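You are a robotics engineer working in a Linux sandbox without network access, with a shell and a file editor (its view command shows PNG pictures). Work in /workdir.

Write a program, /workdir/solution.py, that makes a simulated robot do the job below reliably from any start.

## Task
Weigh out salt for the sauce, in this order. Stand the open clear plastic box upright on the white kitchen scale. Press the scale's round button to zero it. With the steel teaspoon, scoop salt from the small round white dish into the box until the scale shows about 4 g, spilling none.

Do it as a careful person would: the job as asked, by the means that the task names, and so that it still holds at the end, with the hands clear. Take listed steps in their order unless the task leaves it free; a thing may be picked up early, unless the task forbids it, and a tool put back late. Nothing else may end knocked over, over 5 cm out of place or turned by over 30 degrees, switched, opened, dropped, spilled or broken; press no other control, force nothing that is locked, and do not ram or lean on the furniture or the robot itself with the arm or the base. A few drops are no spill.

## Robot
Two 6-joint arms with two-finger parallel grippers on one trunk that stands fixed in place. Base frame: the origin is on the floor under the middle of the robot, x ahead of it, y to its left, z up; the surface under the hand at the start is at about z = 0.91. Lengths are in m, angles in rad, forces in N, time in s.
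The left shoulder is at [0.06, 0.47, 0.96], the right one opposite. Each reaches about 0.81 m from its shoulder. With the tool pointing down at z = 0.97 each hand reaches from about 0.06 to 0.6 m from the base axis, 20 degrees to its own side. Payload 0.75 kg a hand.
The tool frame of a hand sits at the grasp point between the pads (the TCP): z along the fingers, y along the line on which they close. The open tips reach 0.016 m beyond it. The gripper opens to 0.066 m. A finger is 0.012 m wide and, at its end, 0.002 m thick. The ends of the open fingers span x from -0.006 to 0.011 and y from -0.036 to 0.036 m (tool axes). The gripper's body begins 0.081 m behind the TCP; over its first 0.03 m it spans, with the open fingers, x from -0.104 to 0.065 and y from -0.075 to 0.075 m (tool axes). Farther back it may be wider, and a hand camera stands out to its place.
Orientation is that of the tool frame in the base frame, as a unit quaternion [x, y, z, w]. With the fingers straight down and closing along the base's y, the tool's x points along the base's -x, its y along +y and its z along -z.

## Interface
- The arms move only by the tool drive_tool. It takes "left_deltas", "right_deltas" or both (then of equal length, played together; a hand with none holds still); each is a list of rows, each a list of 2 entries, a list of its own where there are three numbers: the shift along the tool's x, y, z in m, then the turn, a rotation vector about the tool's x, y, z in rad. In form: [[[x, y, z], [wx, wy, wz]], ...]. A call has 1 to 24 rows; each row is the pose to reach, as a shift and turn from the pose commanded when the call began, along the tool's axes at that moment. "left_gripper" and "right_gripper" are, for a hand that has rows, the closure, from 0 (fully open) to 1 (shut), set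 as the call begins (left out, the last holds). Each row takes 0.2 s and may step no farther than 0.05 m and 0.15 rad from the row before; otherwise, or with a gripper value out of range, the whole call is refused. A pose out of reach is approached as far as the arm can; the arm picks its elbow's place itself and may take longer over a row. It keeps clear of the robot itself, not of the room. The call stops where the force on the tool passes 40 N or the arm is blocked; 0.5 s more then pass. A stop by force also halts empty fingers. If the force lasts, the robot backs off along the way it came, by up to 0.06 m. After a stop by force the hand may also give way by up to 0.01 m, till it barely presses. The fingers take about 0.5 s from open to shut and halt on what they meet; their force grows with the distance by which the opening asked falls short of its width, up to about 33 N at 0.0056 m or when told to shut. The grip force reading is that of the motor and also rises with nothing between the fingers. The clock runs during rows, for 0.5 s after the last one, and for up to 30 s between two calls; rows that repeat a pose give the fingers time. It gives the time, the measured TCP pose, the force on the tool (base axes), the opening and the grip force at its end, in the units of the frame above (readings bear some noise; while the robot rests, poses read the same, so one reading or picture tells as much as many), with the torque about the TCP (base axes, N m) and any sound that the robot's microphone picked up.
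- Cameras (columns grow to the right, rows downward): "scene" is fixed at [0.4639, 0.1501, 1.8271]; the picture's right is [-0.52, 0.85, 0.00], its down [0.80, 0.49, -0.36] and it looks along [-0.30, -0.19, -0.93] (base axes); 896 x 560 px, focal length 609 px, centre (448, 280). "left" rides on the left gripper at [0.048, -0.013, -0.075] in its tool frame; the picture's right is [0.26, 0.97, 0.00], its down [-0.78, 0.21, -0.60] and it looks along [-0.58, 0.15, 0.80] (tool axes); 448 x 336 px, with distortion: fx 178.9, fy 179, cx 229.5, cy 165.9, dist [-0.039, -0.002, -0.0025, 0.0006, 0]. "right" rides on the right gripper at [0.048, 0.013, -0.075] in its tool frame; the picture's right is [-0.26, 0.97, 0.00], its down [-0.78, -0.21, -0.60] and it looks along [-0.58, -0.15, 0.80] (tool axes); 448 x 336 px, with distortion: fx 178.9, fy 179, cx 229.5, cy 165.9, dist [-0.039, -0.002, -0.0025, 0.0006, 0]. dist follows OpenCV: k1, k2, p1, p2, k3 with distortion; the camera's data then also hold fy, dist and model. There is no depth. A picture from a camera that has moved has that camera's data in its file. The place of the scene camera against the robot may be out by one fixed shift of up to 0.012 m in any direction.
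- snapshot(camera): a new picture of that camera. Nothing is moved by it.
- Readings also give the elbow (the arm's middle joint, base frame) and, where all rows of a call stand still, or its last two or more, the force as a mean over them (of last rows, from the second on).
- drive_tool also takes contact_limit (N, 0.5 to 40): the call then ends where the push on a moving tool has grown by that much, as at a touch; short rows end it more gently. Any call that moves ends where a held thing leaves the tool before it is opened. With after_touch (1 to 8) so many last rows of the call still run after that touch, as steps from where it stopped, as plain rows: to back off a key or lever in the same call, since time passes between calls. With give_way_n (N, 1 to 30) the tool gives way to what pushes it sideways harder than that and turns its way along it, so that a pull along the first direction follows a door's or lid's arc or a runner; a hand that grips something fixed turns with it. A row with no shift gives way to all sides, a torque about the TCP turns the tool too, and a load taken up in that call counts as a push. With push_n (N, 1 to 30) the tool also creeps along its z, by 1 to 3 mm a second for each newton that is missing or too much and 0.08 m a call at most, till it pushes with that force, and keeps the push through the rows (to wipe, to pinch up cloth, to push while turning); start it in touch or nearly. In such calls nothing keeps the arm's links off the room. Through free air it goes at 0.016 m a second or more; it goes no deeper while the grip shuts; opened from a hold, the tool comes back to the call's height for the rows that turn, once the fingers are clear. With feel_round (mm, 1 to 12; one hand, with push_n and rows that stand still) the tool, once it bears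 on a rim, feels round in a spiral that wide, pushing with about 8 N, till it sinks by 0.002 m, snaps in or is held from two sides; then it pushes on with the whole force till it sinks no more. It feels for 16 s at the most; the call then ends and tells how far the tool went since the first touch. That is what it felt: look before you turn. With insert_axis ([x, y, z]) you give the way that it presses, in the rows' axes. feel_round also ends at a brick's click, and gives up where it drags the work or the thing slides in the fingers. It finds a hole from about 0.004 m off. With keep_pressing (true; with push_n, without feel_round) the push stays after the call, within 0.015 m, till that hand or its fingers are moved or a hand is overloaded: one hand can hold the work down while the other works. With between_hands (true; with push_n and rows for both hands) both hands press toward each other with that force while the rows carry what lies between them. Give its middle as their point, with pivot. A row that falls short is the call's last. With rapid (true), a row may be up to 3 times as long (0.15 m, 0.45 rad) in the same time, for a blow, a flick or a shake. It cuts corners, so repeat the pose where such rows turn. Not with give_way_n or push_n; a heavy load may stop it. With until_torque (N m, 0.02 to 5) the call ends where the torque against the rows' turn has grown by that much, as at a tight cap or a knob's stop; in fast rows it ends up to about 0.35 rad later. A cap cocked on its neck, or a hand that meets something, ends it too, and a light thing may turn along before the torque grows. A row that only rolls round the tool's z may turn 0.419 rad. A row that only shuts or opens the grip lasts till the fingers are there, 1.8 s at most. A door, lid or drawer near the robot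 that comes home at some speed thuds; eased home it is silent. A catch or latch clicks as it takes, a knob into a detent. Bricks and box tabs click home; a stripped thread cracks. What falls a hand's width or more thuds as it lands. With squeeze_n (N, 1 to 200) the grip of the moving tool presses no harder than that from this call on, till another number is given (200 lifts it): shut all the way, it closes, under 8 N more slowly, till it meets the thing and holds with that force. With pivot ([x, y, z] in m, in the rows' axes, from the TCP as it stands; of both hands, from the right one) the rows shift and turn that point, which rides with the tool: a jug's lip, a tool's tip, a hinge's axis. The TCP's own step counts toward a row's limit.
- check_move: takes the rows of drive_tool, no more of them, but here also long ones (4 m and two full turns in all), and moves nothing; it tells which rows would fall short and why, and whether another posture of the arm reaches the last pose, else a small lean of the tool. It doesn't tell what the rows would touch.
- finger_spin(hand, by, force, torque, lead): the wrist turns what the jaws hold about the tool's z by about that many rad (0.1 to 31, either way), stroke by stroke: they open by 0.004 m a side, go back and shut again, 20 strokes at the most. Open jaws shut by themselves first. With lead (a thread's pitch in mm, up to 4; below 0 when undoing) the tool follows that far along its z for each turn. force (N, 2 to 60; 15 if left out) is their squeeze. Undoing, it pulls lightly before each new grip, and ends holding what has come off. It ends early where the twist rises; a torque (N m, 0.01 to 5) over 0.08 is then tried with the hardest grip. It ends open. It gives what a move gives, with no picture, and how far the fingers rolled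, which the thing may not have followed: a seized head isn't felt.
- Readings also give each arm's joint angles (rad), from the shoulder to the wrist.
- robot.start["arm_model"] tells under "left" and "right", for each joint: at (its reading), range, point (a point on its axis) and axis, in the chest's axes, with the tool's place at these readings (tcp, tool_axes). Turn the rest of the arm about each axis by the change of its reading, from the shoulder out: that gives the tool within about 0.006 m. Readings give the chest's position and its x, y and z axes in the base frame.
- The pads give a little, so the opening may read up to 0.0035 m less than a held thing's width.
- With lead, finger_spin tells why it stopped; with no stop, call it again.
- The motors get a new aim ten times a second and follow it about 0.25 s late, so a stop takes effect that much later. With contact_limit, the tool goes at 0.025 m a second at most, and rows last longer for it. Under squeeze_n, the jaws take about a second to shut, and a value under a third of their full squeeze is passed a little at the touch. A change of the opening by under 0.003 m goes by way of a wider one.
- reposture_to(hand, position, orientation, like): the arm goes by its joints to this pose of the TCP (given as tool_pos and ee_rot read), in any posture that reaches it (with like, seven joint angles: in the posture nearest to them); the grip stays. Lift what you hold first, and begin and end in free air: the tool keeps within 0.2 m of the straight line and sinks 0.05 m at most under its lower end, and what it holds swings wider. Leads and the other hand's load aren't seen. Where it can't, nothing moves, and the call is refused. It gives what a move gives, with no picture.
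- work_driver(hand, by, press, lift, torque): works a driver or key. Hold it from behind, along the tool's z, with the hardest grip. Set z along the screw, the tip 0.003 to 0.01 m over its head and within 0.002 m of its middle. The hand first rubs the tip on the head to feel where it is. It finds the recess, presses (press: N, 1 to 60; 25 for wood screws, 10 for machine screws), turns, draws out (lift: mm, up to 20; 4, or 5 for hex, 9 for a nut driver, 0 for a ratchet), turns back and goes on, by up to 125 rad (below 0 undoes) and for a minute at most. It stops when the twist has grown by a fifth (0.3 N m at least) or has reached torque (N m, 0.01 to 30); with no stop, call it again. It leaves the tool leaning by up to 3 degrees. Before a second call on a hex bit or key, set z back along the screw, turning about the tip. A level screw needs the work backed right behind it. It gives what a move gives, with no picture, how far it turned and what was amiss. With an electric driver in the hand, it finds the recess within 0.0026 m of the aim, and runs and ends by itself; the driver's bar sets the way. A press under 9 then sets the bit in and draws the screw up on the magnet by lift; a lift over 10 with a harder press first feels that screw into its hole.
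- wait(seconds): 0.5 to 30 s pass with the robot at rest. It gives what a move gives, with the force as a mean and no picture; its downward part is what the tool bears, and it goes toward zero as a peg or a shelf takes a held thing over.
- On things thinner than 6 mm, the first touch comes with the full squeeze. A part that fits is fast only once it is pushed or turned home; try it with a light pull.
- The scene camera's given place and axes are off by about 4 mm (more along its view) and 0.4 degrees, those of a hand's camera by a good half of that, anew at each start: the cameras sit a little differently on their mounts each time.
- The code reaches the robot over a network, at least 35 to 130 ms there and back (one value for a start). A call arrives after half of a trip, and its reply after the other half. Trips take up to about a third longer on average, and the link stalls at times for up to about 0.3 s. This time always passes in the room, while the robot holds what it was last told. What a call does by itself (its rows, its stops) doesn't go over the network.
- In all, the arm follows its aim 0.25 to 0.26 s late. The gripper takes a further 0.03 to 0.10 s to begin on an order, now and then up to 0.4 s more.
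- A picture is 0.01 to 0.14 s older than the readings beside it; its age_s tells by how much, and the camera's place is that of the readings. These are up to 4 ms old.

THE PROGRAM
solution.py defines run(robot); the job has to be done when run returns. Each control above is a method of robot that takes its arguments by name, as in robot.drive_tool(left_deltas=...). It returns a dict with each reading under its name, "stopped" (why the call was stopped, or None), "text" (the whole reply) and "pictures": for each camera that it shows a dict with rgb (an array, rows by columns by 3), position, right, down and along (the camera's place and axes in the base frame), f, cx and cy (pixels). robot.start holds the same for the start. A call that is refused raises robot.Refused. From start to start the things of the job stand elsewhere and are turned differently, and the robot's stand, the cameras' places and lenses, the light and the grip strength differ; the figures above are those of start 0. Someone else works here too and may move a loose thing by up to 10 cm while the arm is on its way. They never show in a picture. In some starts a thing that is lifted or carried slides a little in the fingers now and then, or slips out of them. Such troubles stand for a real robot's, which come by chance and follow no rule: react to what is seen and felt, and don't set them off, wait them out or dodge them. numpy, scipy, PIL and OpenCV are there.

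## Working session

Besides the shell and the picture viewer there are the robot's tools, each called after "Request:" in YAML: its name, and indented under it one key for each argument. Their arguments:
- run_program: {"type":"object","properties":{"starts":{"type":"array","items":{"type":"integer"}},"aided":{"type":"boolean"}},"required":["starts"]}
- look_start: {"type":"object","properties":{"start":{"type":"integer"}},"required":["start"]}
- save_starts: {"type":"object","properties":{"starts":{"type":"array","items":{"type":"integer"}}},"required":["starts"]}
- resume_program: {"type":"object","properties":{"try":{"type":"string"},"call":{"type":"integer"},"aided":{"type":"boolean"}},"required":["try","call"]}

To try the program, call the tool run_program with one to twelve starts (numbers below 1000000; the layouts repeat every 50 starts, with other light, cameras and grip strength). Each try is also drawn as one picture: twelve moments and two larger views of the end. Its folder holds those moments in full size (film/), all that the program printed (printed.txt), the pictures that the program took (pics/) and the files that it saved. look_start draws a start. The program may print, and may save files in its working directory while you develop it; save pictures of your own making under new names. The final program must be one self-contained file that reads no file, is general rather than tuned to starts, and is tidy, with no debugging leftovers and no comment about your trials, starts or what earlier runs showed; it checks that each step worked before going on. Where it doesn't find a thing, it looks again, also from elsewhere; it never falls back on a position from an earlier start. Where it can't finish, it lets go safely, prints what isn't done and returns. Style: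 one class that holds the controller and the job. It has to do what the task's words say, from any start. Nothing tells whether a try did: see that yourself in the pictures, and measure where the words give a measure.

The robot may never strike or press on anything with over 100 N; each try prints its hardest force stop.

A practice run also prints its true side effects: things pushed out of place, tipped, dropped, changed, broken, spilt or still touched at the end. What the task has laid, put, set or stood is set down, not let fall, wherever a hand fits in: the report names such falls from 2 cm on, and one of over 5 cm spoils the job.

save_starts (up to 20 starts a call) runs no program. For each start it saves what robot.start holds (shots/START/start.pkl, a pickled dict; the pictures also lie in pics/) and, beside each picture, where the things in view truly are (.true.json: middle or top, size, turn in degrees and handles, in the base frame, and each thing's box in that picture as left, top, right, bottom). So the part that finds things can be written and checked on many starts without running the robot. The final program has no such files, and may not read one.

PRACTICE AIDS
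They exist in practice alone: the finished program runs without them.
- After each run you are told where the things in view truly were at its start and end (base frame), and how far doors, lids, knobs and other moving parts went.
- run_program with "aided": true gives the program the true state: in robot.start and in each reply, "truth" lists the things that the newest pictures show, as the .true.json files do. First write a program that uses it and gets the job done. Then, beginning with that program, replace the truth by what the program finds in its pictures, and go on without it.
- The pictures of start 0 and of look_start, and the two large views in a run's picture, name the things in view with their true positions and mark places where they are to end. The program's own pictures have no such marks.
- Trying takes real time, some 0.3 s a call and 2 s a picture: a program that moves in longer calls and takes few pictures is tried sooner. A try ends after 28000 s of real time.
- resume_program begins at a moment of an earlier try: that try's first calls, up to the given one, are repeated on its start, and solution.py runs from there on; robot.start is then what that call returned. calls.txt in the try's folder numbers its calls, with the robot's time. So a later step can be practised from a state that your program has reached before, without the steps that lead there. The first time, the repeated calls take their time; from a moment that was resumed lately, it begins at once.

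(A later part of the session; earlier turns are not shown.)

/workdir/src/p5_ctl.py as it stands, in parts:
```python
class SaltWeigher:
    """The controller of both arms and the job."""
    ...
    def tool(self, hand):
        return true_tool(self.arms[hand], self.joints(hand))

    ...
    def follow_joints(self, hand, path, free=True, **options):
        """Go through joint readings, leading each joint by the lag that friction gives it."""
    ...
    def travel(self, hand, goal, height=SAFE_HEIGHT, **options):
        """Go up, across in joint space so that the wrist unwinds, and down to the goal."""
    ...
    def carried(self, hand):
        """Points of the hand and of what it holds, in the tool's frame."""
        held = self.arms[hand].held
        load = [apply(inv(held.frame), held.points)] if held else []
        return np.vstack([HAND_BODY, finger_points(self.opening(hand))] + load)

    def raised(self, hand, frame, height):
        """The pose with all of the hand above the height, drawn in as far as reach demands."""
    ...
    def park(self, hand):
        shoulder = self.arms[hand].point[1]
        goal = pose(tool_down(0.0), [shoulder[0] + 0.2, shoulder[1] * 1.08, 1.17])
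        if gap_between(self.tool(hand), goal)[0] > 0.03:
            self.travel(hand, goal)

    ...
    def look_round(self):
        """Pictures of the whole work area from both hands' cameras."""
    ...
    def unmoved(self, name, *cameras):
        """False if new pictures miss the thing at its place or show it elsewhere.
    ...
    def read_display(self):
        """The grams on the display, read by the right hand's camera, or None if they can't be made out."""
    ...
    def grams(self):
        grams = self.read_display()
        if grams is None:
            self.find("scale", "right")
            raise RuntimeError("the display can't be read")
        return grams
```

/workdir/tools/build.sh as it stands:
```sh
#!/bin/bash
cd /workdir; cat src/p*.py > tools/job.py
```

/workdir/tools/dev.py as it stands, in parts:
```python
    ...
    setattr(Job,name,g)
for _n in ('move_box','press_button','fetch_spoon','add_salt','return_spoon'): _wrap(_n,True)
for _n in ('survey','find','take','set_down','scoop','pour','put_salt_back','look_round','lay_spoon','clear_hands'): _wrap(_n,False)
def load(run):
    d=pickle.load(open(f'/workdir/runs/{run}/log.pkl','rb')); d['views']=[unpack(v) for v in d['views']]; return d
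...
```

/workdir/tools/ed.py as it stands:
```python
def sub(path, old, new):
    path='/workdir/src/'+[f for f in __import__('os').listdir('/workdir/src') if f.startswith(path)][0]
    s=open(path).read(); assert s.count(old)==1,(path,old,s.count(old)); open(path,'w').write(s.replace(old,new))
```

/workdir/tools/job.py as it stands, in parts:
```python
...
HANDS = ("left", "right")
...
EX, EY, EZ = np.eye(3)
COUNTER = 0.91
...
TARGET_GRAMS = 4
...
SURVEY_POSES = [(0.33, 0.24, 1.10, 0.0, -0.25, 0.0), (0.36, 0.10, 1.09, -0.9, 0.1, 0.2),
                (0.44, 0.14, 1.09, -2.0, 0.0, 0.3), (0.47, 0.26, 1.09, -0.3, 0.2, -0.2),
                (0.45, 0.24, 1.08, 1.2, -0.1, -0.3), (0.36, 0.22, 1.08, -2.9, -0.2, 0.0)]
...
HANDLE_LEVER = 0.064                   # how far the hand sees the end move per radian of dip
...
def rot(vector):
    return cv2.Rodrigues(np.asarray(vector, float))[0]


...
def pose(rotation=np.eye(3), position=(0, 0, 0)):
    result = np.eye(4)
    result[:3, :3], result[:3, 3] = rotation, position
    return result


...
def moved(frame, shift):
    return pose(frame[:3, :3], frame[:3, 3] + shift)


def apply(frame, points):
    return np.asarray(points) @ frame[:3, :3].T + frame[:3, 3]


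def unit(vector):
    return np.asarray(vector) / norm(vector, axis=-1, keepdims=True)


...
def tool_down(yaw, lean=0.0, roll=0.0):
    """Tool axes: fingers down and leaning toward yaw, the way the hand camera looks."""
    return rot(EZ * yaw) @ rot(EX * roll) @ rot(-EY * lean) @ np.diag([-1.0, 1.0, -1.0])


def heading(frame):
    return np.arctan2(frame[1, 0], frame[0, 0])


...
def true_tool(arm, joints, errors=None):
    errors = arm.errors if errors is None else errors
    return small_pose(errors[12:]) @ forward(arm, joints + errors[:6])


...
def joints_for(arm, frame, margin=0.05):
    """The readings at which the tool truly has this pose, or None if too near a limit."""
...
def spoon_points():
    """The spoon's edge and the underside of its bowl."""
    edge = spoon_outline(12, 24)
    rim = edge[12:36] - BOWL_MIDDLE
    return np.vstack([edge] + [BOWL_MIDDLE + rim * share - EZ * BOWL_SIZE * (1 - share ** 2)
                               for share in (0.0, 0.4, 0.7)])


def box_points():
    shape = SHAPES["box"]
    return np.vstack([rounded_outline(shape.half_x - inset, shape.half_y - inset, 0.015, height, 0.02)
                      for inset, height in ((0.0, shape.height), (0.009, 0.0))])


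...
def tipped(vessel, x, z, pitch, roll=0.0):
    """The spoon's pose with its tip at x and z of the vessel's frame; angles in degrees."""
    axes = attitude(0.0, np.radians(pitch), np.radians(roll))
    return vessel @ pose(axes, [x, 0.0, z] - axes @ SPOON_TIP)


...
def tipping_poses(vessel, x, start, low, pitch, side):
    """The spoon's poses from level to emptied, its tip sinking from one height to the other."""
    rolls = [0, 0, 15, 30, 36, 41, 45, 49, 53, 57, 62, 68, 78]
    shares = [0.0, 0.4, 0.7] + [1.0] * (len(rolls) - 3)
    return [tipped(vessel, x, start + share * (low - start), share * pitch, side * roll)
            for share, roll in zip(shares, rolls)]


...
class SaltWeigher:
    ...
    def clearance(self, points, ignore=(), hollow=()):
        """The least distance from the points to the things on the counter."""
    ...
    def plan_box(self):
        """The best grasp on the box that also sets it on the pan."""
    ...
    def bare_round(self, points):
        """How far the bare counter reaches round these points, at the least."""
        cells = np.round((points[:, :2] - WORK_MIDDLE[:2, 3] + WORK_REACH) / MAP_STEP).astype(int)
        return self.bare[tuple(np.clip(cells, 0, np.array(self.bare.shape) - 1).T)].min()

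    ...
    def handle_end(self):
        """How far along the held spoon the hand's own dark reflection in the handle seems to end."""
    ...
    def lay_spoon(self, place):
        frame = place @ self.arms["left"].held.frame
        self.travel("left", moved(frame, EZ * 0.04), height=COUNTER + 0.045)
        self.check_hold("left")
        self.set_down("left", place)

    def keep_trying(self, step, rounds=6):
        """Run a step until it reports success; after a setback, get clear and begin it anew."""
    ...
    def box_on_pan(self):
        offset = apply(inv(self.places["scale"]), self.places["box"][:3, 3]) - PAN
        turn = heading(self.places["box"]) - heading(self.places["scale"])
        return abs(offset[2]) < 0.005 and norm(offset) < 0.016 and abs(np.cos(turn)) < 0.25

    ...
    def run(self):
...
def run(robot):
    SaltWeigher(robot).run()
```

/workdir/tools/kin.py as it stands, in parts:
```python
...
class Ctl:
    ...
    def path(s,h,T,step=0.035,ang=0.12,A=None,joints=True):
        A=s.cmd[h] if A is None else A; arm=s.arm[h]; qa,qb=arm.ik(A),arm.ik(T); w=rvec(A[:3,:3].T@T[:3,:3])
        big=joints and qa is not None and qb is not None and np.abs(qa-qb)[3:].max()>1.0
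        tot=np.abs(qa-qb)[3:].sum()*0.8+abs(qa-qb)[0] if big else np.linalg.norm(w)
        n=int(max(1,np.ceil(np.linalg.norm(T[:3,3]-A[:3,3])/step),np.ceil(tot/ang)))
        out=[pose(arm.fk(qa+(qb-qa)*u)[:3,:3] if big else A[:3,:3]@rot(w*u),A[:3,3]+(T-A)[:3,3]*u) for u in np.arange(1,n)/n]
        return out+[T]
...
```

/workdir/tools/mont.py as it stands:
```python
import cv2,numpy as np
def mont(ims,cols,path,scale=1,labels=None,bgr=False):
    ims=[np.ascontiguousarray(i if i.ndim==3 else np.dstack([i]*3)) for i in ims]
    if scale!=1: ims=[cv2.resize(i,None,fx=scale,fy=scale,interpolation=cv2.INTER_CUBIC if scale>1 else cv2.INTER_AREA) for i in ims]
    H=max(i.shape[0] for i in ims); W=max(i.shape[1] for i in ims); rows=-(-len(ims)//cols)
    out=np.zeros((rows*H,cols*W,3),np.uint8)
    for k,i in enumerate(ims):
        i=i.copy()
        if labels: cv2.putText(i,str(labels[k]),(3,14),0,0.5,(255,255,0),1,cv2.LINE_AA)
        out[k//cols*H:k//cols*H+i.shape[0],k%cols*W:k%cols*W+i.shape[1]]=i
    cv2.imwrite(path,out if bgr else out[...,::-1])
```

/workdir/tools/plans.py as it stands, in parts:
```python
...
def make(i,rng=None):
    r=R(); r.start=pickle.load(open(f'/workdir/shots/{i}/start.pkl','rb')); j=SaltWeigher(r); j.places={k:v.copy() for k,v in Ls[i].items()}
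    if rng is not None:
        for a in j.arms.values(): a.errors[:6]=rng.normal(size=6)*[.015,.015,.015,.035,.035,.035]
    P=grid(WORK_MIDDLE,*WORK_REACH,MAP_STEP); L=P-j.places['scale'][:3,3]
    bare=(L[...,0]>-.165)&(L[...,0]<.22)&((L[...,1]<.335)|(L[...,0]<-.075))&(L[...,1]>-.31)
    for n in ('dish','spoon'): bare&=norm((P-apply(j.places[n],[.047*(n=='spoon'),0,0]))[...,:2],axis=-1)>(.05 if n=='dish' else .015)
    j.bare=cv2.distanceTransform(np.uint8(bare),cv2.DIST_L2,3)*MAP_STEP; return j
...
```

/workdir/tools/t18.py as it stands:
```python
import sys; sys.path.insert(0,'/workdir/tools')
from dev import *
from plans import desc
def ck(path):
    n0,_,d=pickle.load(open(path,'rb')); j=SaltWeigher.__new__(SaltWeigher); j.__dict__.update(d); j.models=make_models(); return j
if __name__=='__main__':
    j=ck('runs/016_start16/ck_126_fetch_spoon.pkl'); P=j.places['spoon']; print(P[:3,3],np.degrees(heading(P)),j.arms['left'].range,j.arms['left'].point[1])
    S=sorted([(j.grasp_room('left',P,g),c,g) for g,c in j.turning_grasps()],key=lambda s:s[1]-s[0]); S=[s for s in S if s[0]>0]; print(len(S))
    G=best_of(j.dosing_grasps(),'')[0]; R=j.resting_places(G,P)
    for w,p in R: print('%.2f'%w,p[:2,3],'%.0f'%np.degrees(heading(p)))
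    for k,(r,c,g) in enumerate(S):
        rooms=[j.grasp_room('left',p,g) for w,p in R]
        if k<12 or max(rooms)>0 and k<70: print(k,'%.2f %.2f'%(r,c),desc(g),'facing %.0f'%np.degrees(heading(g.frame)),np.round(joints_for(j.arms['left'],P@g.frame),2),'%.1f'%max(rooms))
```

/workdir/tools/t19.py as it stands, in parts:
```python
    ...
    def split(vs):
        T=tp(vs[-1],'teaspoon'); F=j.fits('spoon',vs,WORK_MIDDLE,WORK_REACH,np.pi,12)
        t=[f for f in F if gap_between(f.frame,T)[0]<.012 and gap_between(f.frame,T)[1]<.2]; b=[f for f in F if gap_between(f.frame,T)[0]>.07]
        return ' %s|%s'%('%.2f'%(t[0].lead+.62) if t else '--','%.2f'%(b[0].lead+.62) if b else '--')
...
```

```bash
cd /workdir; cat tools/slides.py; grep -n -E "take left|spoon end|scoop|hold" runs/020_start121/notes.txt | sed -n '4,22p' | cut -c1-170;  grep -n -E "take left|spoon end|scoop|hold" runs/020_start172/notes.txt | sed -n '4,22p' | cut -c1-170
```

```text
"in-hand pose of the spoon by the truth, call by call; prints the changes"
import sys; sys.path.insert(0,'/workdir/tools')
from dev import *
def series(run):
    d=pickle.load(open(f'/workdir/runs/{run}/log.pkl','rb')); arm=d['arms']['left']; out=[]; ref=None
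    for n,name,k,r in d['log']:
        if 't' not in r: continue
        t=[x for x in r.get('truth') or [] if x['name']=='teaspoon']; gap=r['left_finger_gap']
        if not .0008<gap<.0085 or r['left_grasp_force']<10:
            if ref is not None: out.append((n,r['t']-t0,None,gap,t and t[0]['centre'][2])); ref=None
            continue
        if not t: continue
        T=true_tool(arm,inverse(arm,pose(Rotation.from_quat(r['left_ee_rot']).as_matrix(),r['left_tool_pos'])))
        c=np.array(t[0]['centre'])
        if ref is None:
            S=pose(attitude(np.radians(t[0]['yaw'])),c); ref=inv(T)@S; t0=r['t']; off=np.zeros(3)
        F=T@ref; out.append((n,r['t']-t0,apply(inv(F),c)*1000,gap,(t[0]['tilt'],np.degrees(np.arccos(min(1,F[2,2]))),c[2]-.917)))
    return out
if __name__=='__main__':
  for run in sys.argv[1:]:
    print('==',run); last=None
    for n,t,c,gap,x in series(run):
        if c is None: print('   %d end after %.0fs gap %.1f'%(n,t,gap*1000)); last=None; continue
        if last is None: print(' %d pinch gap %.1f tilt %d'%(n,gap*1000,x[0]))
        elif abs(gap-last[1])>.00015 or abs(c-last[0])[[0,2]].max()>2.6: print('   %d %.0f-%.0fs'%(n,last[2],t),np.round(last[0]),'->',np.round(c),'gap %.1f>%.1f'%(last[1]*1000,gap*1000),'tilt %d/%.0f > %d/%.0f'%(*last[3][:2],*x[:2]))
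        last=(c,gap,t,x)
50:  99   223s take left view 40
61: 119   264s take left view 49
66: 136   294s   hold gap 0.0018 f 26 F [-1.0, 1.6, -0.6]
67: 138   296s   hold gap 0.0018 f 26 F [3.5, -2.1, -1.2]
69: 139   300s   hold gap 0.0018 f 27 F [9.0, -4.9, 3.0]
75: 151   317s take left view 55
80: 170   351s   hold gap 0.0067 f 26 F [9.8, -1.9, -0.3]
81: 172   353s   hold gap 0.0067 f 26 F [-13.6, 2.7, -4.4]
91: 177   360s scoop 0.015 view 61
92: 180   369s   spoon end -7.8 gap 6.7/6.7 true c [-7. -4. -3.] tilt 19/6
96: 185   371s   spoon end -8.4 gap 6.7/6.7 true c [-6. -4. -5.] tilt 39/27
97: 189   381s   spoon end 5.4 gap 1.9/6.7 true c [-7. -5.  2.] tilt 85/2
115: 207   425s   hold gap 0.0019 f 26 F [-14.3, 2.7, -3.6]
119: 217   442s take left view 78
124: 234   473s   hold gap 0.0066 f 26 F [17.9, -2.9, 2.4]
125: 236   475s   hold gap 0.0066 f 26 F [11.5, -2.8, 1.2]
135: 241   482s scoop 0.015 view 84
136: 244   490s   spoon end 0.6 gap 6.6/6.6 true c [-6. -3. -0.] tilt 14/13
140: 249   493s   spoon end 1.8 gap 6.6/6.6 true c [-5. -3. -1.] tilt 28/29
50:  94   208s take left view 40
55: 110   236s   hold gap 0.0065 f 33 F [2.0, -4.1, 0.1]
60: 119   250s take left view 46
65: 134   277s   hold gap 0.0063 f 33 F [-2.1, -1.4, 0.6]
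66: 136   279s   hold gap 0.0063 f 33 F [1.6, -2.8, -1.7]
76: 141   286s scoop 0.015 view 52
77: 143   293s   spoon end -4.2 gap 6.3/6.3 true c [-3. -8. -2.] tilt 15/11
81: 148   295s   spoon end -3.0 gap 6.3/6.3 true c [-2. -9. -2.] tilt 32/29
82: 152   304s   spoon end -8.1 gap 6.3/6.3 true c [-3. -9. -0.] tilt 1/5
83: 154   309s   spoon end -8.4 gap 6.3/6.3 true c [-3. -9. -1.] tilt 4/0
90: 158   315s   spoon end -8.1 gap 6.5/6.3 true c [-7. -9. -4.] tilt 8/2
116: 185   373s   hold gap 0.0063 f 33 F [-1.9, 1.6, -1.5]
```

```bash
cd /workdir; cat > tmp/t.py <<'E'
import sys; sys.path.insert(0,'/workdir/tools')
from dev import *
from mont import *
ims=[];L=[]
for r,lo,hi in (('020_start121',57,66),('020_start121',80,90),('020_start172',48,60),('020_start104',36,50)):
    d=load(r); V=d['views']; k=0
    for i in range(lo,hi):
        v=V[i]
        if v.camera=='left' and 0.001<v.gaps['left']<0.008 and k<4:
            k+=1; ims.append(cv2.resize((255*(v.rgb[60:170,200:310]/255)**0.7).astype(np.uint8),None,fx=4,fy=4,interpolation=cv2.INTER_CUBIC)); L.append(f'{r} {i} {v.tag}')
    del d
mont(ims,4,'/workdir/tmp/a.png',1,labels=L)
E
python3 tmp/t.py
```

```text
(no output)
```

View /workdir/tmp/a.png

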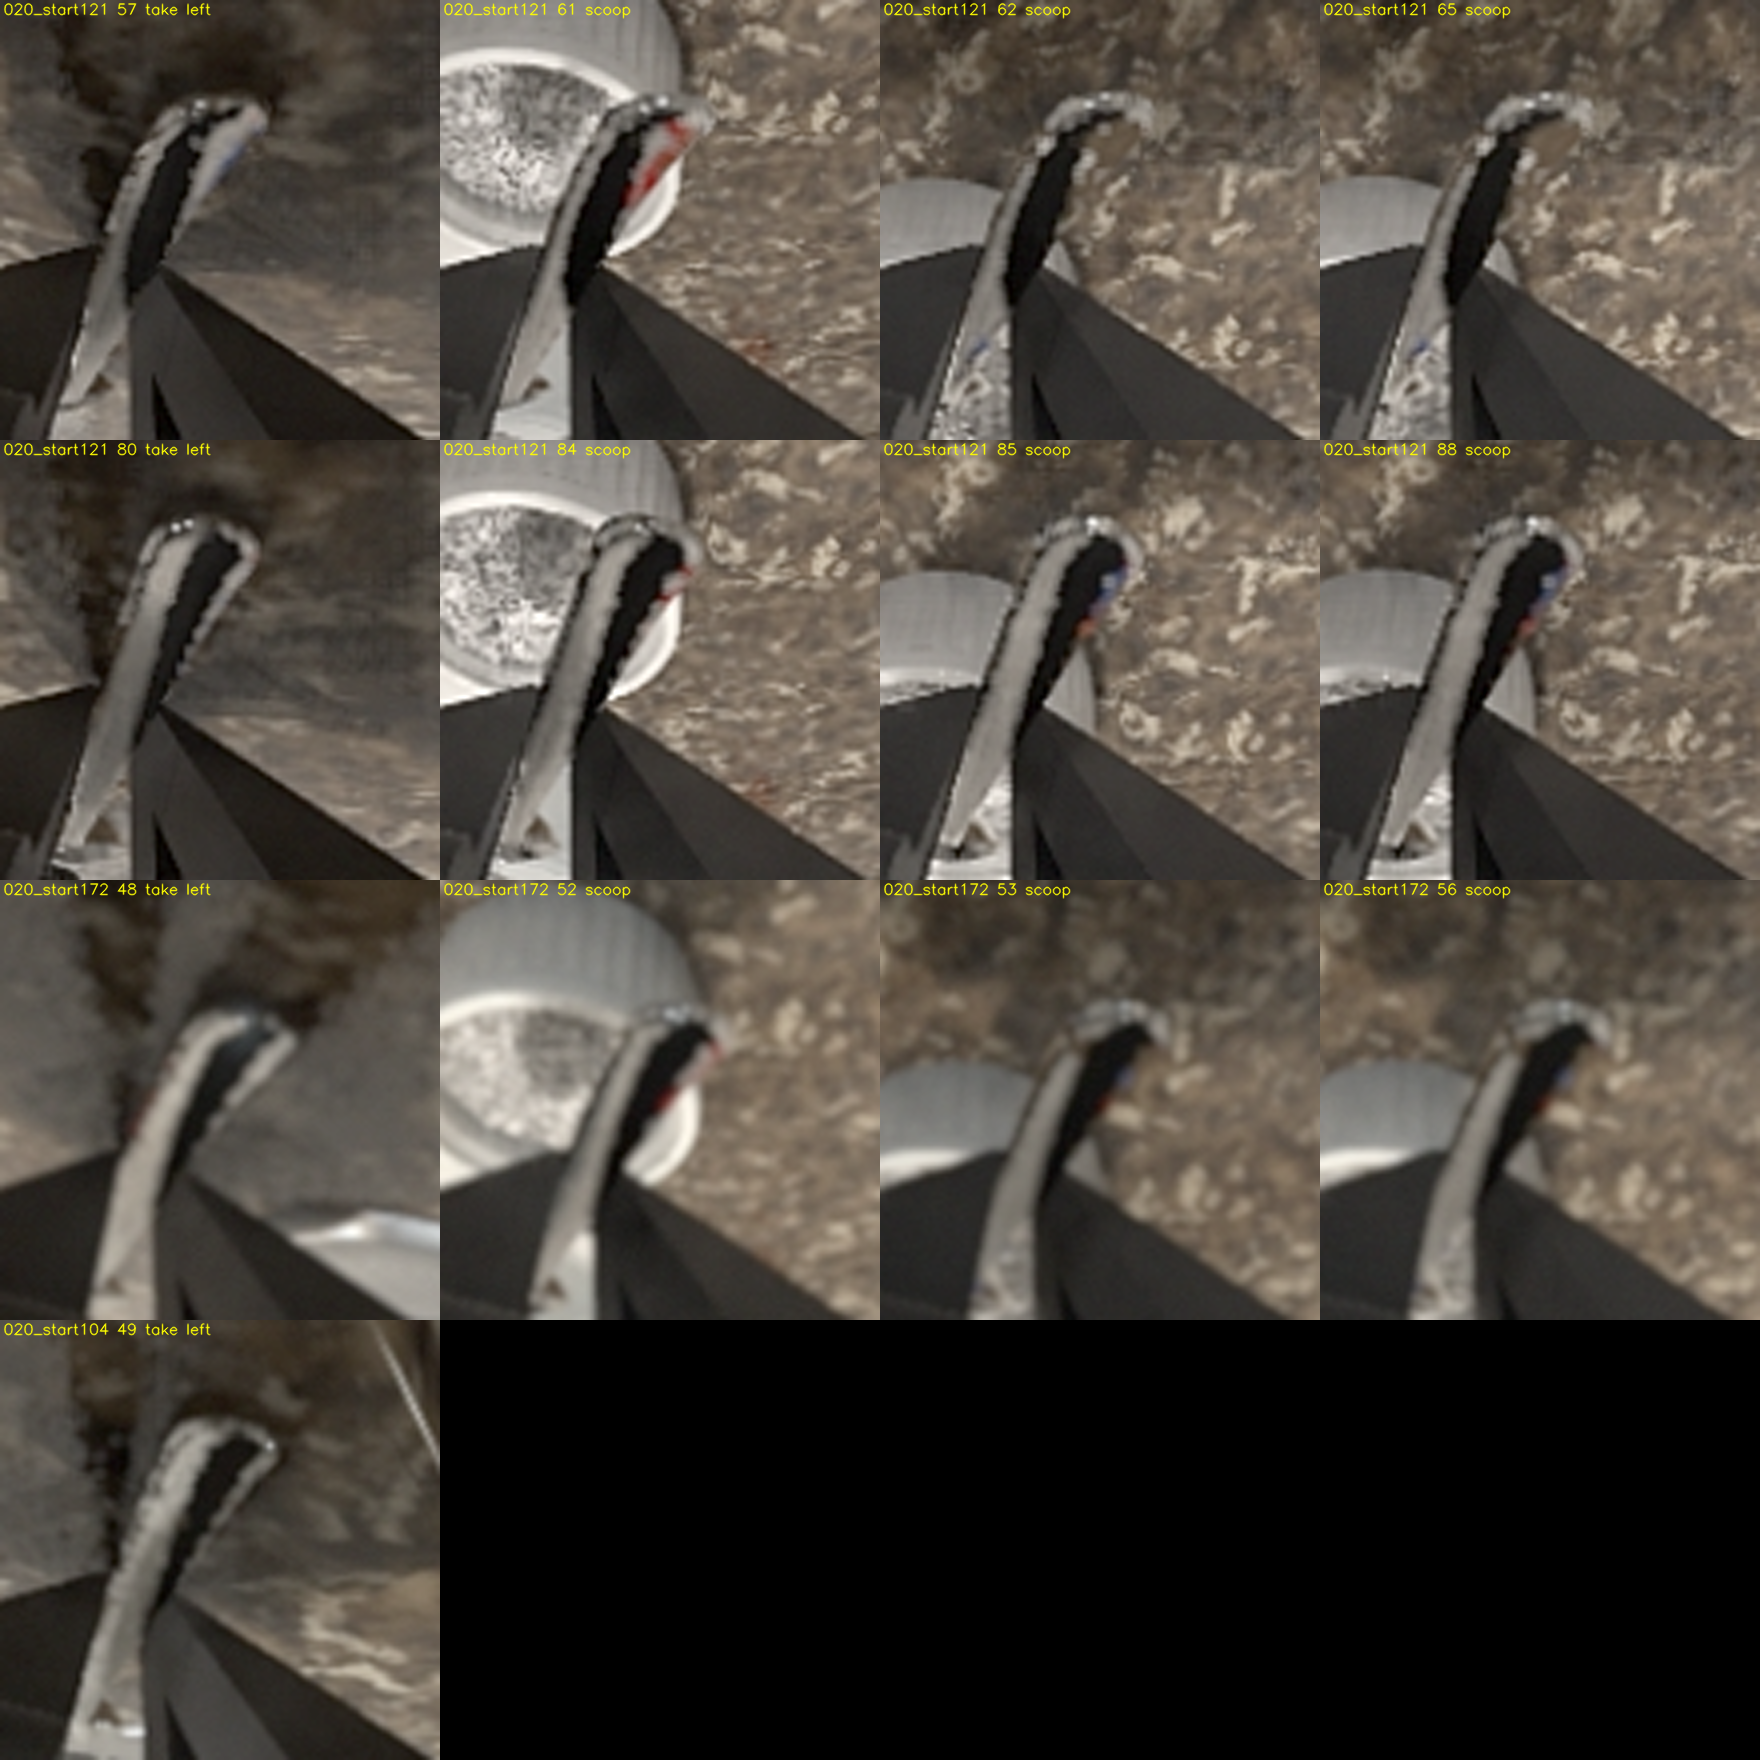

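```bash
cd /workdir; cp -r src tmp/src_020; cat > tmp/e.py <<'E'
import sys; sys.path.insert(0,'/workdir/tools')
from ed import sub
sub('p5','''        arm, start = self.arms[hand], self.tool(hand)
        for extra in (0.0, 0.025, 0.05, 0.08):
            stops = [self.raised(hand, frame, height + extra) for frame in (start, goal)]
            stops = [joints_for(arm, frame, margin=-0.05) for frame in stops + [goal]]
            if any(joints is None for joints in stops):
                raise RuntimeError(f"a pose is out of the {hand} arm's reach")
            way = np.vstack([apply(true_tool(arm, joints), self.carried(hand))
                             for joints in np.linspace(*stops[:2], 12)])
            if way[:, 2].min() > height - 0.015 and self.clearance(way) > 0.012:
                break
        path = [self.joints(hand)]
        for joints in stops:
            count = int(np.abs((joints - path[-1]) * [1.5, 1.5, 1.5, 1, 1, 1]).max() / 0.1) + 1
            path += list(np.linspace(path[-1], joints, count + 1)[1:])
        self.follow_joints(hand, path[1:], **options)
''','''        ends = self.solve(hand, [self.raised(hand, frame, height) for frame in (self.tool(hand), goal)])
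        across = [self.raised(hand, true_tool(self.arms[hand], joints), height - 0.01)
                  for joints in joint_steps(*ends)]
        stops = [self.joints(hand), ends[0]] + self.solve(hand, across + [goal])
        path = [joints for pair in zip(stops, stops[1:]) for joints in joint_steps(*pair, longest=0.13)]
        self.follow_joints(hand, path, **options)
''')
sub('p5','''    def follow(self, hand, frames, **options):
        path = [joints_for(self.arms[hand], frame, margin=-0.05) for frame in frames]
        if any(joints is None for joints in path):
            raise RuntimeError(f"a pose is out of the {hand} arm's reach")
        self.follow_joints(hand, path, **options)
''','''    def solve(self, hand, frames):
        path = [joints_for(self.arms[hand], frame, margin=-0.05) for frame in frames]
        if any(joints is None for joints in path):
            raise RuntimeError(f"a pose is out of the {hand} arm's reach")
        return path

    def follow(self, hand, frames, **options):
        self.follow_joints(hand, self.solve(hand, frames), **options)
''')
sub('p5','''        """The pose with all of the hand above the height, drawn in as far as reach demands."""
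        arm = self.arms[hand]
        rise = max(0.0, height - apply(frame, self.carried(hand))[:, 2].min())
        inward = unit((arm.point[1] - frame[:3, 3]) * [1, 1, 0])
        for back in np.arange(0, 0.16, 0.01):
            lifted = moved(frame, EZ * rise + inward * back)
            if joints_for(arm, lifted, margin=0.0) is not None:
                return lifted
        return frame
''','''        """The pose lifted above the height and clear of the things, drawn in as far as reach demands."""
        arm, points = self.arms[hand], apply(frame, self.carried(hand))
        inward = unit((arm.point[1] - frame[:3, 3]) * [1, 1, 0])
        for back in np.arange(0, 0.16, 0.01):
            shift = inward * back + EZ * max(0.0, height - points[:, 2].min())
            while self.clearance(points + shift) < TRAVEL_ROOM:
                shift += EZ * 0.003
            if joints_for(arm, moved(frame, shift), margin=0.0) is not None:
                return moved(frame, shift)
        raise RuntimeError(f"the {hand} arm finds no way over the things")
''')
sub('p3','''def best_of(''','''def joint_steps(start, end, longest=0.1):
    """Joint readings on the straight way to the end, one for each row."""
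    count = int(np.abs((end - start) * [1.5, 1.5, 1.5, 1, 1, 1]).max() / longest) + 1
    return np.linspace(start, end, count + 1)[1:]


def best_of(''')
sub('p0','''CARRY_HEIGHT = 0.108 ''','''CARRY_HEIGHT = 0.120 ''')
sub('p0','''BOX_LIFT = ''','''TRAVEL_ROOM = 0.025                    # kept between a travelling hand and the things
BOX_LIFT = ''')
sub('p3','''def tipping_poses(vessel, x, start, low, pitch, side):
    """The spoon's poses from level to emptied, its tip sinking from one height to the other."""
    rolls = [0, 0, 15, 30, 36, 41, 45, 49, 53, 57, 62, 68, 78]
    shares = [0.0, 0.4, 0.7] + [1.0] * (len(rolls) - 3)
    return [tipped(vessel, x, start + share * (low - start), share * pitch, side * roll)
            for share, roll in zip(shares, rolls)]
''','''def tipping_poses(vessel, x, rim, low, pitch, side):
    """The spoon's poses from level to emptied, its tip sinking from well over the rim to the low height."""
    start = rim + 0.041
    lowering = [(0.0, 0.0, 0), (0.5, 0.4, 0), (0.75, 0.7, 15)]
    rolling = [(1.0, 1.0, roll) for roll in (30, 36, 41, 45, 49, 53, 57, 62, 68, 78)]
    return [tipped(vessel, x, start + sunk * (low - start), dipped * pitch, side * roll)
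            for sunk, dipped, roll in lowering + rolling]
''')
sub('p6','SHAPES[name].height + 0.024, low','SHAPES[name].height, low')
sub('p7','''        dip = (self.handle_end() - grasp.end - 0.0008 - slide) / HANDLE_LEVER
''','''        dip = (self.handle_end() - grasp.end - 0.0008 - slide) / HANDLE_LEVER
        if dip < 0 and not grasp.used:      # only salt can raise the bowl, so the end was first seen too short
            grasp.end, dip = grasp.end + dip * HANDLE_LEVER, 0.0
''')
sub('p7','''        self.spoon_loaded = True
''','''        self.spoon_loaded = self.arms["left"].held.used = True
''')
sub('p3','points=spoon_points())','points=spoon_points(), used=False)')
sub('p7','''        """Stand the box on the pan; True once it is seen and weighed there."""
        arm, least = self.arms["right"], -1 if self.zeroed else 20
''','''        """Stand the box on the pan, anew if it weighs wrong; True once it is seen and weighed there."""
        arm = self.arms["right"]
''')
sub('p7','''            if self.box_on_pan():
                return self.grams() >= least
''','''            if self.box_on_pan() and self.plausible(self.grams()):
                return True
''')
sub('p7','''        return self.box_on_pan() and self.grams() >= least
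''','''        return self.box_on_pan() and self.grams() >= (-1 if self.zeroed else LEAST_BOX_GRAMS)

    def plausible(self, grams):
        return -1 <= grams <= TARGET_GRAMS + 1 if self.zeroed else grams >= LEAST_BOX_GRAMS
''')
sub('p7','''(not self.zeroed or (self.read_display() or 0) > -5)''','''(not self.zeroed or self.plausible(self.read_display() or 0))''')
sub('p0','TARGET_GRAMS = 4\n','TARGET_GRAMS, LEAST_BOX_GRAMS = 4, 20\n')
sub('p7','''    def lay_spoon(self, place):
''','''    def lay_spoon(self, place):
        if not self.unmoved("box", "scene"):
            self.keep_trying(self.move_box)
''')
E
python3 tmp/e.py; tools/build.sh; python3 tools/plans.py 1 2>&1 | cut -c1-200
```

```text
 0 w0.9 al0 ln16 box 1.0 G3 al-26 ln40 rl0 op30 steep 40 pour h-1.10 p32 s-1 room 0.7 arms 37 45 21 4s
 1 w0.8 al-0 ln16 box 1.0 G3 al-26 ln45 rl0 op30 steep 40 pour h-1.25 p32 s-1 room 0.8 arms 50 66 29 4s
 2 w0.9 al-0 ln16 box 1.0 G3 al-26 ln45 rl0 op30 steep 40 pour h-1.25 p32 s-1 room 0.8 arms 50 66 29 4s
 3 w0.6 al0 ln29 box 0.6 G3 al-26 ln45 rl0 op30 TURN al-26 ln-17 rl-11 op18 0.2 d0.07 a67 steep 40 pour h-0.98 p25 s-1 room 0.6 arms 33 36 29 4s
 4 w0.8 al-0 ln16 box 1.0 G3 al-26 ln45 rl0 op30 steep 40 pour h-1.25 p32 s-1 room 0.7 arms 50 66 29 3s
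 5 w0.9 al-0 ln16 box 1.0 G3 al-26 ln40 rl0 op30 steep 40 pour h-1.10 p32 s-1 room 0.8 arms 37 44 21 3s
 6 w0.8 al-0 ln16 box 1.0 G3 al-26 ln45 rl0 op30 TURN al-26 ln-34 rl0 op18 0.7 d0.12 a112 steep 40 pour h-1.25 p32 s-1 room 0.8 arms 50 66 29 4s
 7 w0.7 al-0 ln29 box 0.8 G3 al-26 ln40 rl0 op30 steep 40 pour h-1.35 p32 s-1 room 0.7 arms 46 69 31 4s
 8 w0.8 al-0 ln29 box 1.0 G3 al-26 ln45 rl0 op30 TURN al-26 ln-17 rl0 op30 0.5 d0.07 a179 steep 40 pour h-1.04 p32 s-1 room 0.6 arms 40 44 20 4s
 9 w0.8 al-0 ln16 box 1.0 G3 al-26 ln40 rl0 op30 steep 40 pour h-1.10 p32 s-1 room 0.8 arms 37 44 21 4s
10 w0.8 al-0 ln16 box 1.0 G3 al-26 ln40 rl0 op30 steep 40 pour h-1.10 p32 s-1 room 0.8 arms 37 44 21 4s
11 w0.9 al0 ln16 box 1.0 G3 al-26 ln40 rl0 op30 steep 40 pour h-1.10 p32 s-1 room 0.8 arms 37 45 21 4s
12 w1.0 al0 ln16 box 1.0 G3 al-26 ln45 rl0 op30 TURN al-26 ln0 rl0 op30 1.0 d0.06 a46 steep 40 pour h-1.25 p32 s-1 room 0.8 arms 50 66 29 4s
13 w0.9 al0 ln6 box 1.0 G3 al-26 ln45 rl0 op30 steep 40 pour h-1.14 p25 s-1 room 1.0 arms 55 58 38 3s
14 w0.9 al0 ln16 box 1.0 G3 al-26 ln40 rl0 op30 steep 40 pour h-1.10 p32 s-1 room 0.8 arms 37 45 21 4s
15 w0.9 al-0 ln6 box 1.0 G3 al-26 ln45 rl0 op30 steep 40 pour h-1.14 p25 s-1 room 0.9 arms 55 58 38 3s
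16 w0.8 al0 ln29 box 1.0 G3 al-26 ln45 rl0 op30 TURN al-26 ln-34 rl0 op18 0.7 d0.11 a85 steep 40 pour h-1.35 p32 s-1 room 1.0 arms 54 74 34 5s
17 w1.0 al0 ln16 box 1.0 G3 al-26 ln49 rl0 op30 steep 36 pour h-1.08 p25 s-1 room 0.8 arms 52 55 38 3s
18 w0.5 al-0 ln29 box 1.0 G3 al-26 ln45 rl0 op30 TURN al-26 ln0 rl0 op30 1.0 d0.02 a128 steep 40 pour h-0.98 p25 s-1 room 0.6 arms 33 36 29 4s
19 w0.9 al0 ln16 box 1.0 G3 al-26 ln45 rl0 op30 steep 40 pour h-1.25 p32 s-1 room 0.7 arms 50 66 29 3s
20 w0.8 al-0 ln29 box 1.0 G3 al-26 ln45 rl0 op30 TURN al-26 ln0 rl0 op30 1.0 d0.03 a43 steep 40 pour h-1.35 p32 s-1 room 1.0 arms 54 74 34 5s
21 w0.7 al-0 ln29 box 1.0 G3 al-26 ln45 rl0 op30 steep 40 pour h-1.13 p32 s-1 room 0.8 arms 45 56 24 4s
22 w0.9 al0 ln29 box 1.0 G3 al-26 ln45 rl0 op30 steep 40 pour h-1.35 p32 s-1 room 1.0 arms 54 74 34 4s
23 w0.8 al0 ln16 box 1.0 G3 al-26 ln45 rl0 op30 TURN al-26 ln0 rl0 op30 1.0 d0.05 a24 steep 40 pour h-1.25 p32 s-1 room 0.8 arms 50 66 29 5s
24 w0.9 al0 ln6 box 1.0 G3 al-26 ln45 rl0 op30 steep 40 pour h-1.14 p25 s-1 room 0.9 arms 55 57 38 3s
25 w0.8 al0 ln16 box 1.0 G3 al-26 ln45 rl0 op30 steep 40 pour h-1.08 p25 s-1 room 0.4 arms 47 50 34 3s
26 w0.5 al-0 ln29 box 1.0 G3 al-26 ln40 rl0 op30 steep 40 pour h-0.98 p32 s-1 room 0.8 arms 27 30 14 4s
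27 w0.8 al-0 ln16 box 1.0 G3 al-26 ln40 rl0 op30 steep 40 pour h-1.10 p32 s-1 room 0.8 arms 37 44 21 3s
28 w0.8 al0 ln6 box 1.0 G3 al-26 ln45 rl0 op30 TURN al-26 ln17 rl0 op30 1.0 d0.04 a109 steep 40 pour h-1.14 p25 s-1 room 1.0 arms 55 58 38 5s
29 w0.6 al0 ln29 box 1.0 G3 al-26 ln45 rl0 op30 TURN al-26 ln0 rl0 op30 0.6 d0.06 a87 steep 40 pour h-0.98 p25 s-1 room 0.6 arms 33 36 29 4s
30 w1.0 al-0 ln16 box 1.0 G3 al-26 ln45 rl0 op30 TURN al-26 ln0 rl0 op30 0.9 d0.15 a92 steep 40 pour h-1.25 p32 s-1 room 0.8 arms 50 66 29 4s
31 w0.9 al0 ln16 box 1.0 G3 al-26 ln45 rl0 op30 steep 40 pour h-1.08 p25 s-1 room 0.5 arms 47 50 34 3s
32 w0.9 al0 ln16 box 1.0 G3 al-26 ln40 rl0 op30 steep 40 pour h-1.10 p32 s-1 room 0.8 arms 37 45 21 4s
33 w0.9 al-0 ln16 box 1.0 G3 al-26 ln45 rl0 op30 steep 40 pour h-1.25 p32 s-1 room 0.8 arms 50 66 29 4s
34 w0.8 al-0 ln16 box 1.0 G3 al-26 ln45 rl0 op30 steep 40 pour h-1.25 p32 s-1 room 0.8 arms 50 66 29 3s
```

```bash
cd /workdir; cat > tools/kin.py <<'E'
"kinematic run of the whole job on all layouts: clearances of the travels, setbacks"
import sys,time,traceback; sys.path.insert(0,'/workdir/tools')
from dev import *
import plans
class Kin(SaltWeigher):
    def __init__(s,i,rng):
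        s.__dict__.update(plans.make(i,rng).__dict__); s.q={h:SaltWeigher.joints(s,h) for h in HANDS}; s.gap={h:.066 for h in HANDS}
        s.robot=Record(Refused=KeyError,wait=lambda **k:None); s.reply=dict(s.reply,text='click'); s.g=0; s.out=[]; s.rows=0; s.worst=(1,''); s.calibrated=True; s.rng=rng
        if len(sys.argv)>2:
            for n in ('spoon','box'):
                for _ in range(50):
                    P=s.places[n]@pose(rot(EZ*rng.normal()*.5)); P=moved(P,np.r_[rng.uniform(-.07,.07,2),0]); pts=apply(P,spoon_points() if n=='spoon' else box_points())
                    if s.clearance(pts,[n])>.01 and (n=='box' and pts[:,0].min()>.24 or s.bare_round(pts[:3])>0): s.places[n]=P; break
    def joints(s,h): return s.q[h]
    def opening(s,h): return s.gap[h]
    def send(s,h,c,opening=None,**k):
        if opening is not None: s.gap[h]=max(opening,.0065)
    def follow_joints(s,h,path,opening=None,**k):
        s.send(h,[],opening); who=[f.name for f in traceback.extract_stack()]; s.rows+=len(path)
        if 'travel' in who:
            tag=h+' '+who[who.index('travel')-1]; a=s.arms[h]; C=s.carried(h); P=[apply(true_tool(a,q),C) for q in path]
            cl=np.array([min(s.clearance(p),p[:,2].min()-COUNTER) for p in P]); ends=min(cl[0],cl[-1])
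            Q=np.vstack([s.q[h],path]); detour=(np.abs(np.diff(Q,axis=0)).sum(0)-np.abs(Q[-1]-Q[0])).max()
            if cl.min()<min(.02,ends-.002): s.out.append('%s clear %.0f'%(tag,cl.min()*1000))
            if detour>1.6: s.out.append('%s detour %.1f'%(tag,detour))
        s.q[h]=np.array(path[-1])
    def look(s,c): return None
    def survey(s):
        for h in HANDS: s.park(h)
        for h in HANDS:
            side=np.sign(s.arms[h].point[1,1]); P,s.places=s.places,{}
            for x,y,z,yaw,lean,roll in SURVEY_POSES: s.travel(h,pose(tool_down(side*yaw,lean,side*roll),[x,side*y,z]))
            s.park(h); s.places=P
        s.look_round(); return True
    def fit(s,n,v,a,*r): return Record(frame=a,lead=1,score=1,seen=1)
    def handle_end(s): return 0.
    def pour(s): s.g+=2; super().pour()
    def read_display(s):
        J.read_grams=lambda *a: s.g if s.zeroed or 'press_button' in [f.name for f in traceback.extract_stack()] else 80
        return super().read_display()
    def get_clear(s): s.out.append('SETBACK '+' '.join(f.name for f in traceback.extract_tb(sys.exc_info()[2]))+' '+str(sys.exc_info()[1])); super().get_clear()
import io,contextlib
rng=np.random.default_rng(int(sys.argv[1]))
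for i in plans.Ls:
    j=Kin(i,rng); t=time.time(); b=io.StringIO()
    with contextlib.redirect_stdout(b): j.run()
    print(i,j.rows,'%.0fs'%(time.time()-t),[l for l in b.getvalue().split('\n') if l.startswith('Not')] or '',' | '.join(dict.fromkeys(j.out)),flush=True)
E
timeout 570 python3 tools/kin.py 1 | cut -c1-400
```

```text
0 1406 10s  
1 1505 15s  
2 1375 10s  
3 1595 13s  
4 1561 16s  
5 1451 10s  
6 1674 15s  
7 1416 10s  
8 1630 13s  
9 1469 10s  
10 1444 11s  
11 1457 10s  
12 1533 13s  
13 1371 9s  
14 1420 12s  
15 1366 11s  
16 1607 15s  
17 1430 8s  
18 1580 15s  
19 1550 12s  
20 1512 13s  
21 1405 8s  
22 1400 8s  
23 1599 18s  
24 1413 8s  
25 1333 7s  
26 1406 7s  
27 1359 7s  
28 1683 14s  
29 1664 10s  
30 1711 14s  
31 1337 8s  
32 1442 9s  
33 1408 11s  
34 1434 9s  
```

```bash
cd /workdir; (timeout 560 python3 tools/kin.py 2 x | cut -c1-400 | awk 'NF>3' > tmp/k2.txt &) ; timeout 560 python3 tools/kin.py 3 x | cut -c1-400 | awk 'NF>3'; sleep 5; cat tmp/k2.txt
```

```text
3 1631 13s  left lay_spoon clear 19
3 810 2s ['Not done (no grasp on the box reaches the scale): standing the box on the scale, zeroing the scale, weighing out the salt'] SETBACK keep_trying move_box plan_box best_of no grasp on the box reaches the scale
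```

```bash
cd /workdir; cat > tmp/t2.py <<'E'
import sys,glob,re; sys.path.insert(0,'/workdir/tools')
from t18 import *
np.set_printoptions(precision=3,suppress=True,linewidth=200)
j=ck('runs/020_start111/ck_231_return_spoon.pkl'); j.unmoved=lambda *a:True
def fj(hand,path,**o):
    arm=j.arms[hand]
    for q in path[::2]:
        T=true_tool(arm,q); P=apply(T,j.carried(hand))
        print(np.degrees(q).round(),T[:3,3],'low %.3f'%P[:,2].min(),'clear %.3f'%j.clearance(P))
    raise SystemExit
j.follow_joints=fj
j.lay_spoon(j.spoon_home)
E
python3 tmp/t2.py
```

```text
[ 44.   8.  96.  35.  39. -49.] [0.381 0.055 1.035] low 1.015 clear 0.028
[ 44.   9.  93.  31.  45. -36.] [0.373 0.055 1.036] low 1.017 clear 0.028
[ 45.  10.  89.  28.  52. -23.] [0.366 0.057 1.04 ] low 1.017 clear 0.028
[ 45.  11.  84.  25.  60. -11.] [0.359 0.06  1.048] low 1.015 clear 0.026
[46. 12. 79. 22. 68.  2.] [0.353 0.065 1.059] low 1.017 clear 0.028
[46. 13. 74. 20. 76. 14.] [0.348 0.071 1.07 ] low 1.017 clear 0.028
[47. 15. 69. 18. 83. 25.] [0.343 0.078 1.077] low 1.014 clear 0.025
[47. 17. 64. 15. 91. 36.] [0.339 0.086 1.085] low 1.014 clear 0.025
[48. 19. 60. 13. 98. 47.] [0.336 0.094 1.088] low 1.011 clear 0.025
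[48. 19. 65. 12. 95. 51.] [0.334 0.099 1.06 ] low 0.981 clear 0.025
[ 48.  20.  62.  10. 100.  62.] [0.332 0.108 1.062] low 0.981 clear 0.025
[ 49.  22.  60.   7. 105.  72.] [0.33  0.118 1.061] low 0.981 clear 0.025
[ 49.  22.  63.   5. 105.  80.] [0.33  0.125 1.04 ] low 0.963 clear 0.024
[ 50.  23.  67.   3. 104.  88.] [0.329 0.133 1.018] low 0.945 clear 0.037
[ 50.  25.  67.   1. 106.  99.] [0.328 0.143 1.009] low 0.945 clear 0.055
[ 51.  26.  67.  -2. 109. 110.] [0.327 0.152 1.   ] low 0.945 clear 0.051
[ 51.  28.  67.  -5. 111. 121.] [0.327 0.161 0.99 ] low 0.945 clear 0.038
[ 52.  29.  68.  -8. 113. 133.] [0.326 0.169 0.98 ] low 0.945 clear 0.035
[ 52.  31.  68. -10. 114. 144.] [0.326 0.176 0.971] low 0.945 clear 0.026
[ 52.  33.  67. -13. 118. 156.] [0.325 0.183 0.974] low 0.955 clear 0.030
```

```bash
cd /workdir; sed -i 's/^TRAVEL_ROOM = 0.025 /TRAVEL_ROOM = 0.035 /' src/p0_head.py; tools/build.sh; cat > tmp/t2.py <<'E'
import sys,glob,re; sys.path.insert(0,'/workdir/tools')
from t18 import *
import plans
rng=np.random.default_rng(0); bad=0; n=0
for i in plans.Ls:
    j=plans.make(i,rng); B=j.places['box'].copy(); out=[]
    for k in range(6):
        a=k*np.pi/3+rng.uniform(0,1); P=moved(B@pose(rot(EZ*rng.normal()*.3)),np.array([np.cos(a),np.sin(a),0])*rng.uniform(.06,.1)); pts=apply(P,box_points())
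        if j.clearance(pts,['box'])<.005: continue
        j.places['box']=P; n+=1
        try: j.plan_box()
        except RuntimeError: bad+=1; out.append('(%.2f %.2f %.0f c%.0f)'%(*P[:2,3],np.degrees(heading(P)),1000*j.clearance(pts,['box'])))
    print(i,'box %.2f %.2f %.0f'%(*B[:2,3],np.degrees(heading(B))),'scale %.2f %.2f'%tuple(j.places['scale'][:2,3]),*out)
print(bad,n)
E
python3 tmp/t2.py; grep -h "fit box" runs/0*/notes.txt >/dev/null; for r in runs/01[2-7]_* runs/020_*; do grep -m1 -B1 -A0 "unmoved box False" $r/notes.txt | head -1 | grep -v 0.928 | cut -c12-150; done
```

```text
0 box 0.31 -0.23 69 scale 0.40 -0.03
1 box 0.33 -0.25 -155 scale 0.40 -0.03
2 box 0.45 -0.25 -134 scale 0.40 -0.03
3 box 0.57 -0.24 130 scale 0.50 -0.03 (0.62 -0.19 147 c16)
4 box 0.33 -0.20 -4 scale 0.40 -0.03
5 box 0.50 -0.26 -63 scale 0.40 -0.03
6 box 0.45 -0.28 -31 scale 0.40 -0.03
7 box 0.50 -0.15 172 scale 0.40 0.02
8 box 0.48 -0.22 178 scale 0.45 -0.03
9 box 0.40 -0.26 -29 scale 0.40 -0.03
10 box 0.35 -0.28 -154 scale 0.40 -0.03
11 box 0.30 -0.23 37 scale 0.40 -0.03
12 box 0.40 -0.24 81 scale 0.40 -0.03
13 box 0.33 -0.30 133 scale 0.40 -0.08
14 box 0.49 -0.28 131 scale 0.40 -0.03
15 box 0.40 -0.29 -130 scale 0.40 -0.08
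16 box 0.44 -0.24 158 scale 0.40 0.02
17 box 0.50 -0.33 106 scale 0.45 -0.08
18 box 0.58 -0.21 -173 scale 0.50 -0.03 (0.65 -0.22 -179 c57)
19 box 0.37 -0.25 119 scale 0.40 -0.03
20 box 0.46 -0.14 -169 scale 0.40 0.02
21 box 0.56 -0.21 -106 scale 0.45 0.02
22 box 0.44 -0.19 138 scale 0.40 0.02
23 box 0.47 -0.28 4 scale 0.40 -0.03
24 box 0.39 -0.33 120 scale 0.40 -0.08
25 box 0.45 -0.27 149 scale 0.45 -0.08
26 box 0.50 -0.24 -160 scale 0.45 0.02
27 box 0.37 -0.23 -153 scale 0.40 -0.03
28 box 0.48 -0.29 172 scale 0.40 -0.08
29 box 0.41 -0.28 133 scale 0.50 -0.03
30 box 0.38 -0.25 -79 scale 0.40 -0.03
31 box 0.33 -0.28 64 scale 0.45 -0.08
32 box 0.38 -0.28 57 scale 0.40 -0.03
33 box 0.38 -0.28 -60 scale 0.40 -0.03
34 box 0.31 -0.24 -177 scale 0.40 -0.03
2 170
     fit box 0.1 score 0.87 seen 0.86 [ 0.4924 -0.2372  0.91  ] 82 ([0.49, -0.243, 0.94], 82.0, 0)
     fit box 0.1 score 0.93 seen 0.55 [ 0.3909 -0.3143  0.91  ] -35 ([0.395, -0.311, 0.94], 147.0, 0)
     fit box 0.1 score 0.79 seen 0.52 [ 0.3246 -0.2909  0.91  ] 65 ([0.332, -0.284, 0.94], 64.0, 0)
     fit box 0.1 score 0.80 seen 1.00 [ 0.3824 -0.2256  0.91  ] 35 ([0.385, -0.223, 0.94], 36.0, 0)
     fit box 0.1 score 0.91 seen 0.99 [ 0.4363 -0.2171  0.91  ] -50 ([0.433, -0.222, 0.94], 131.0, 0)
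```

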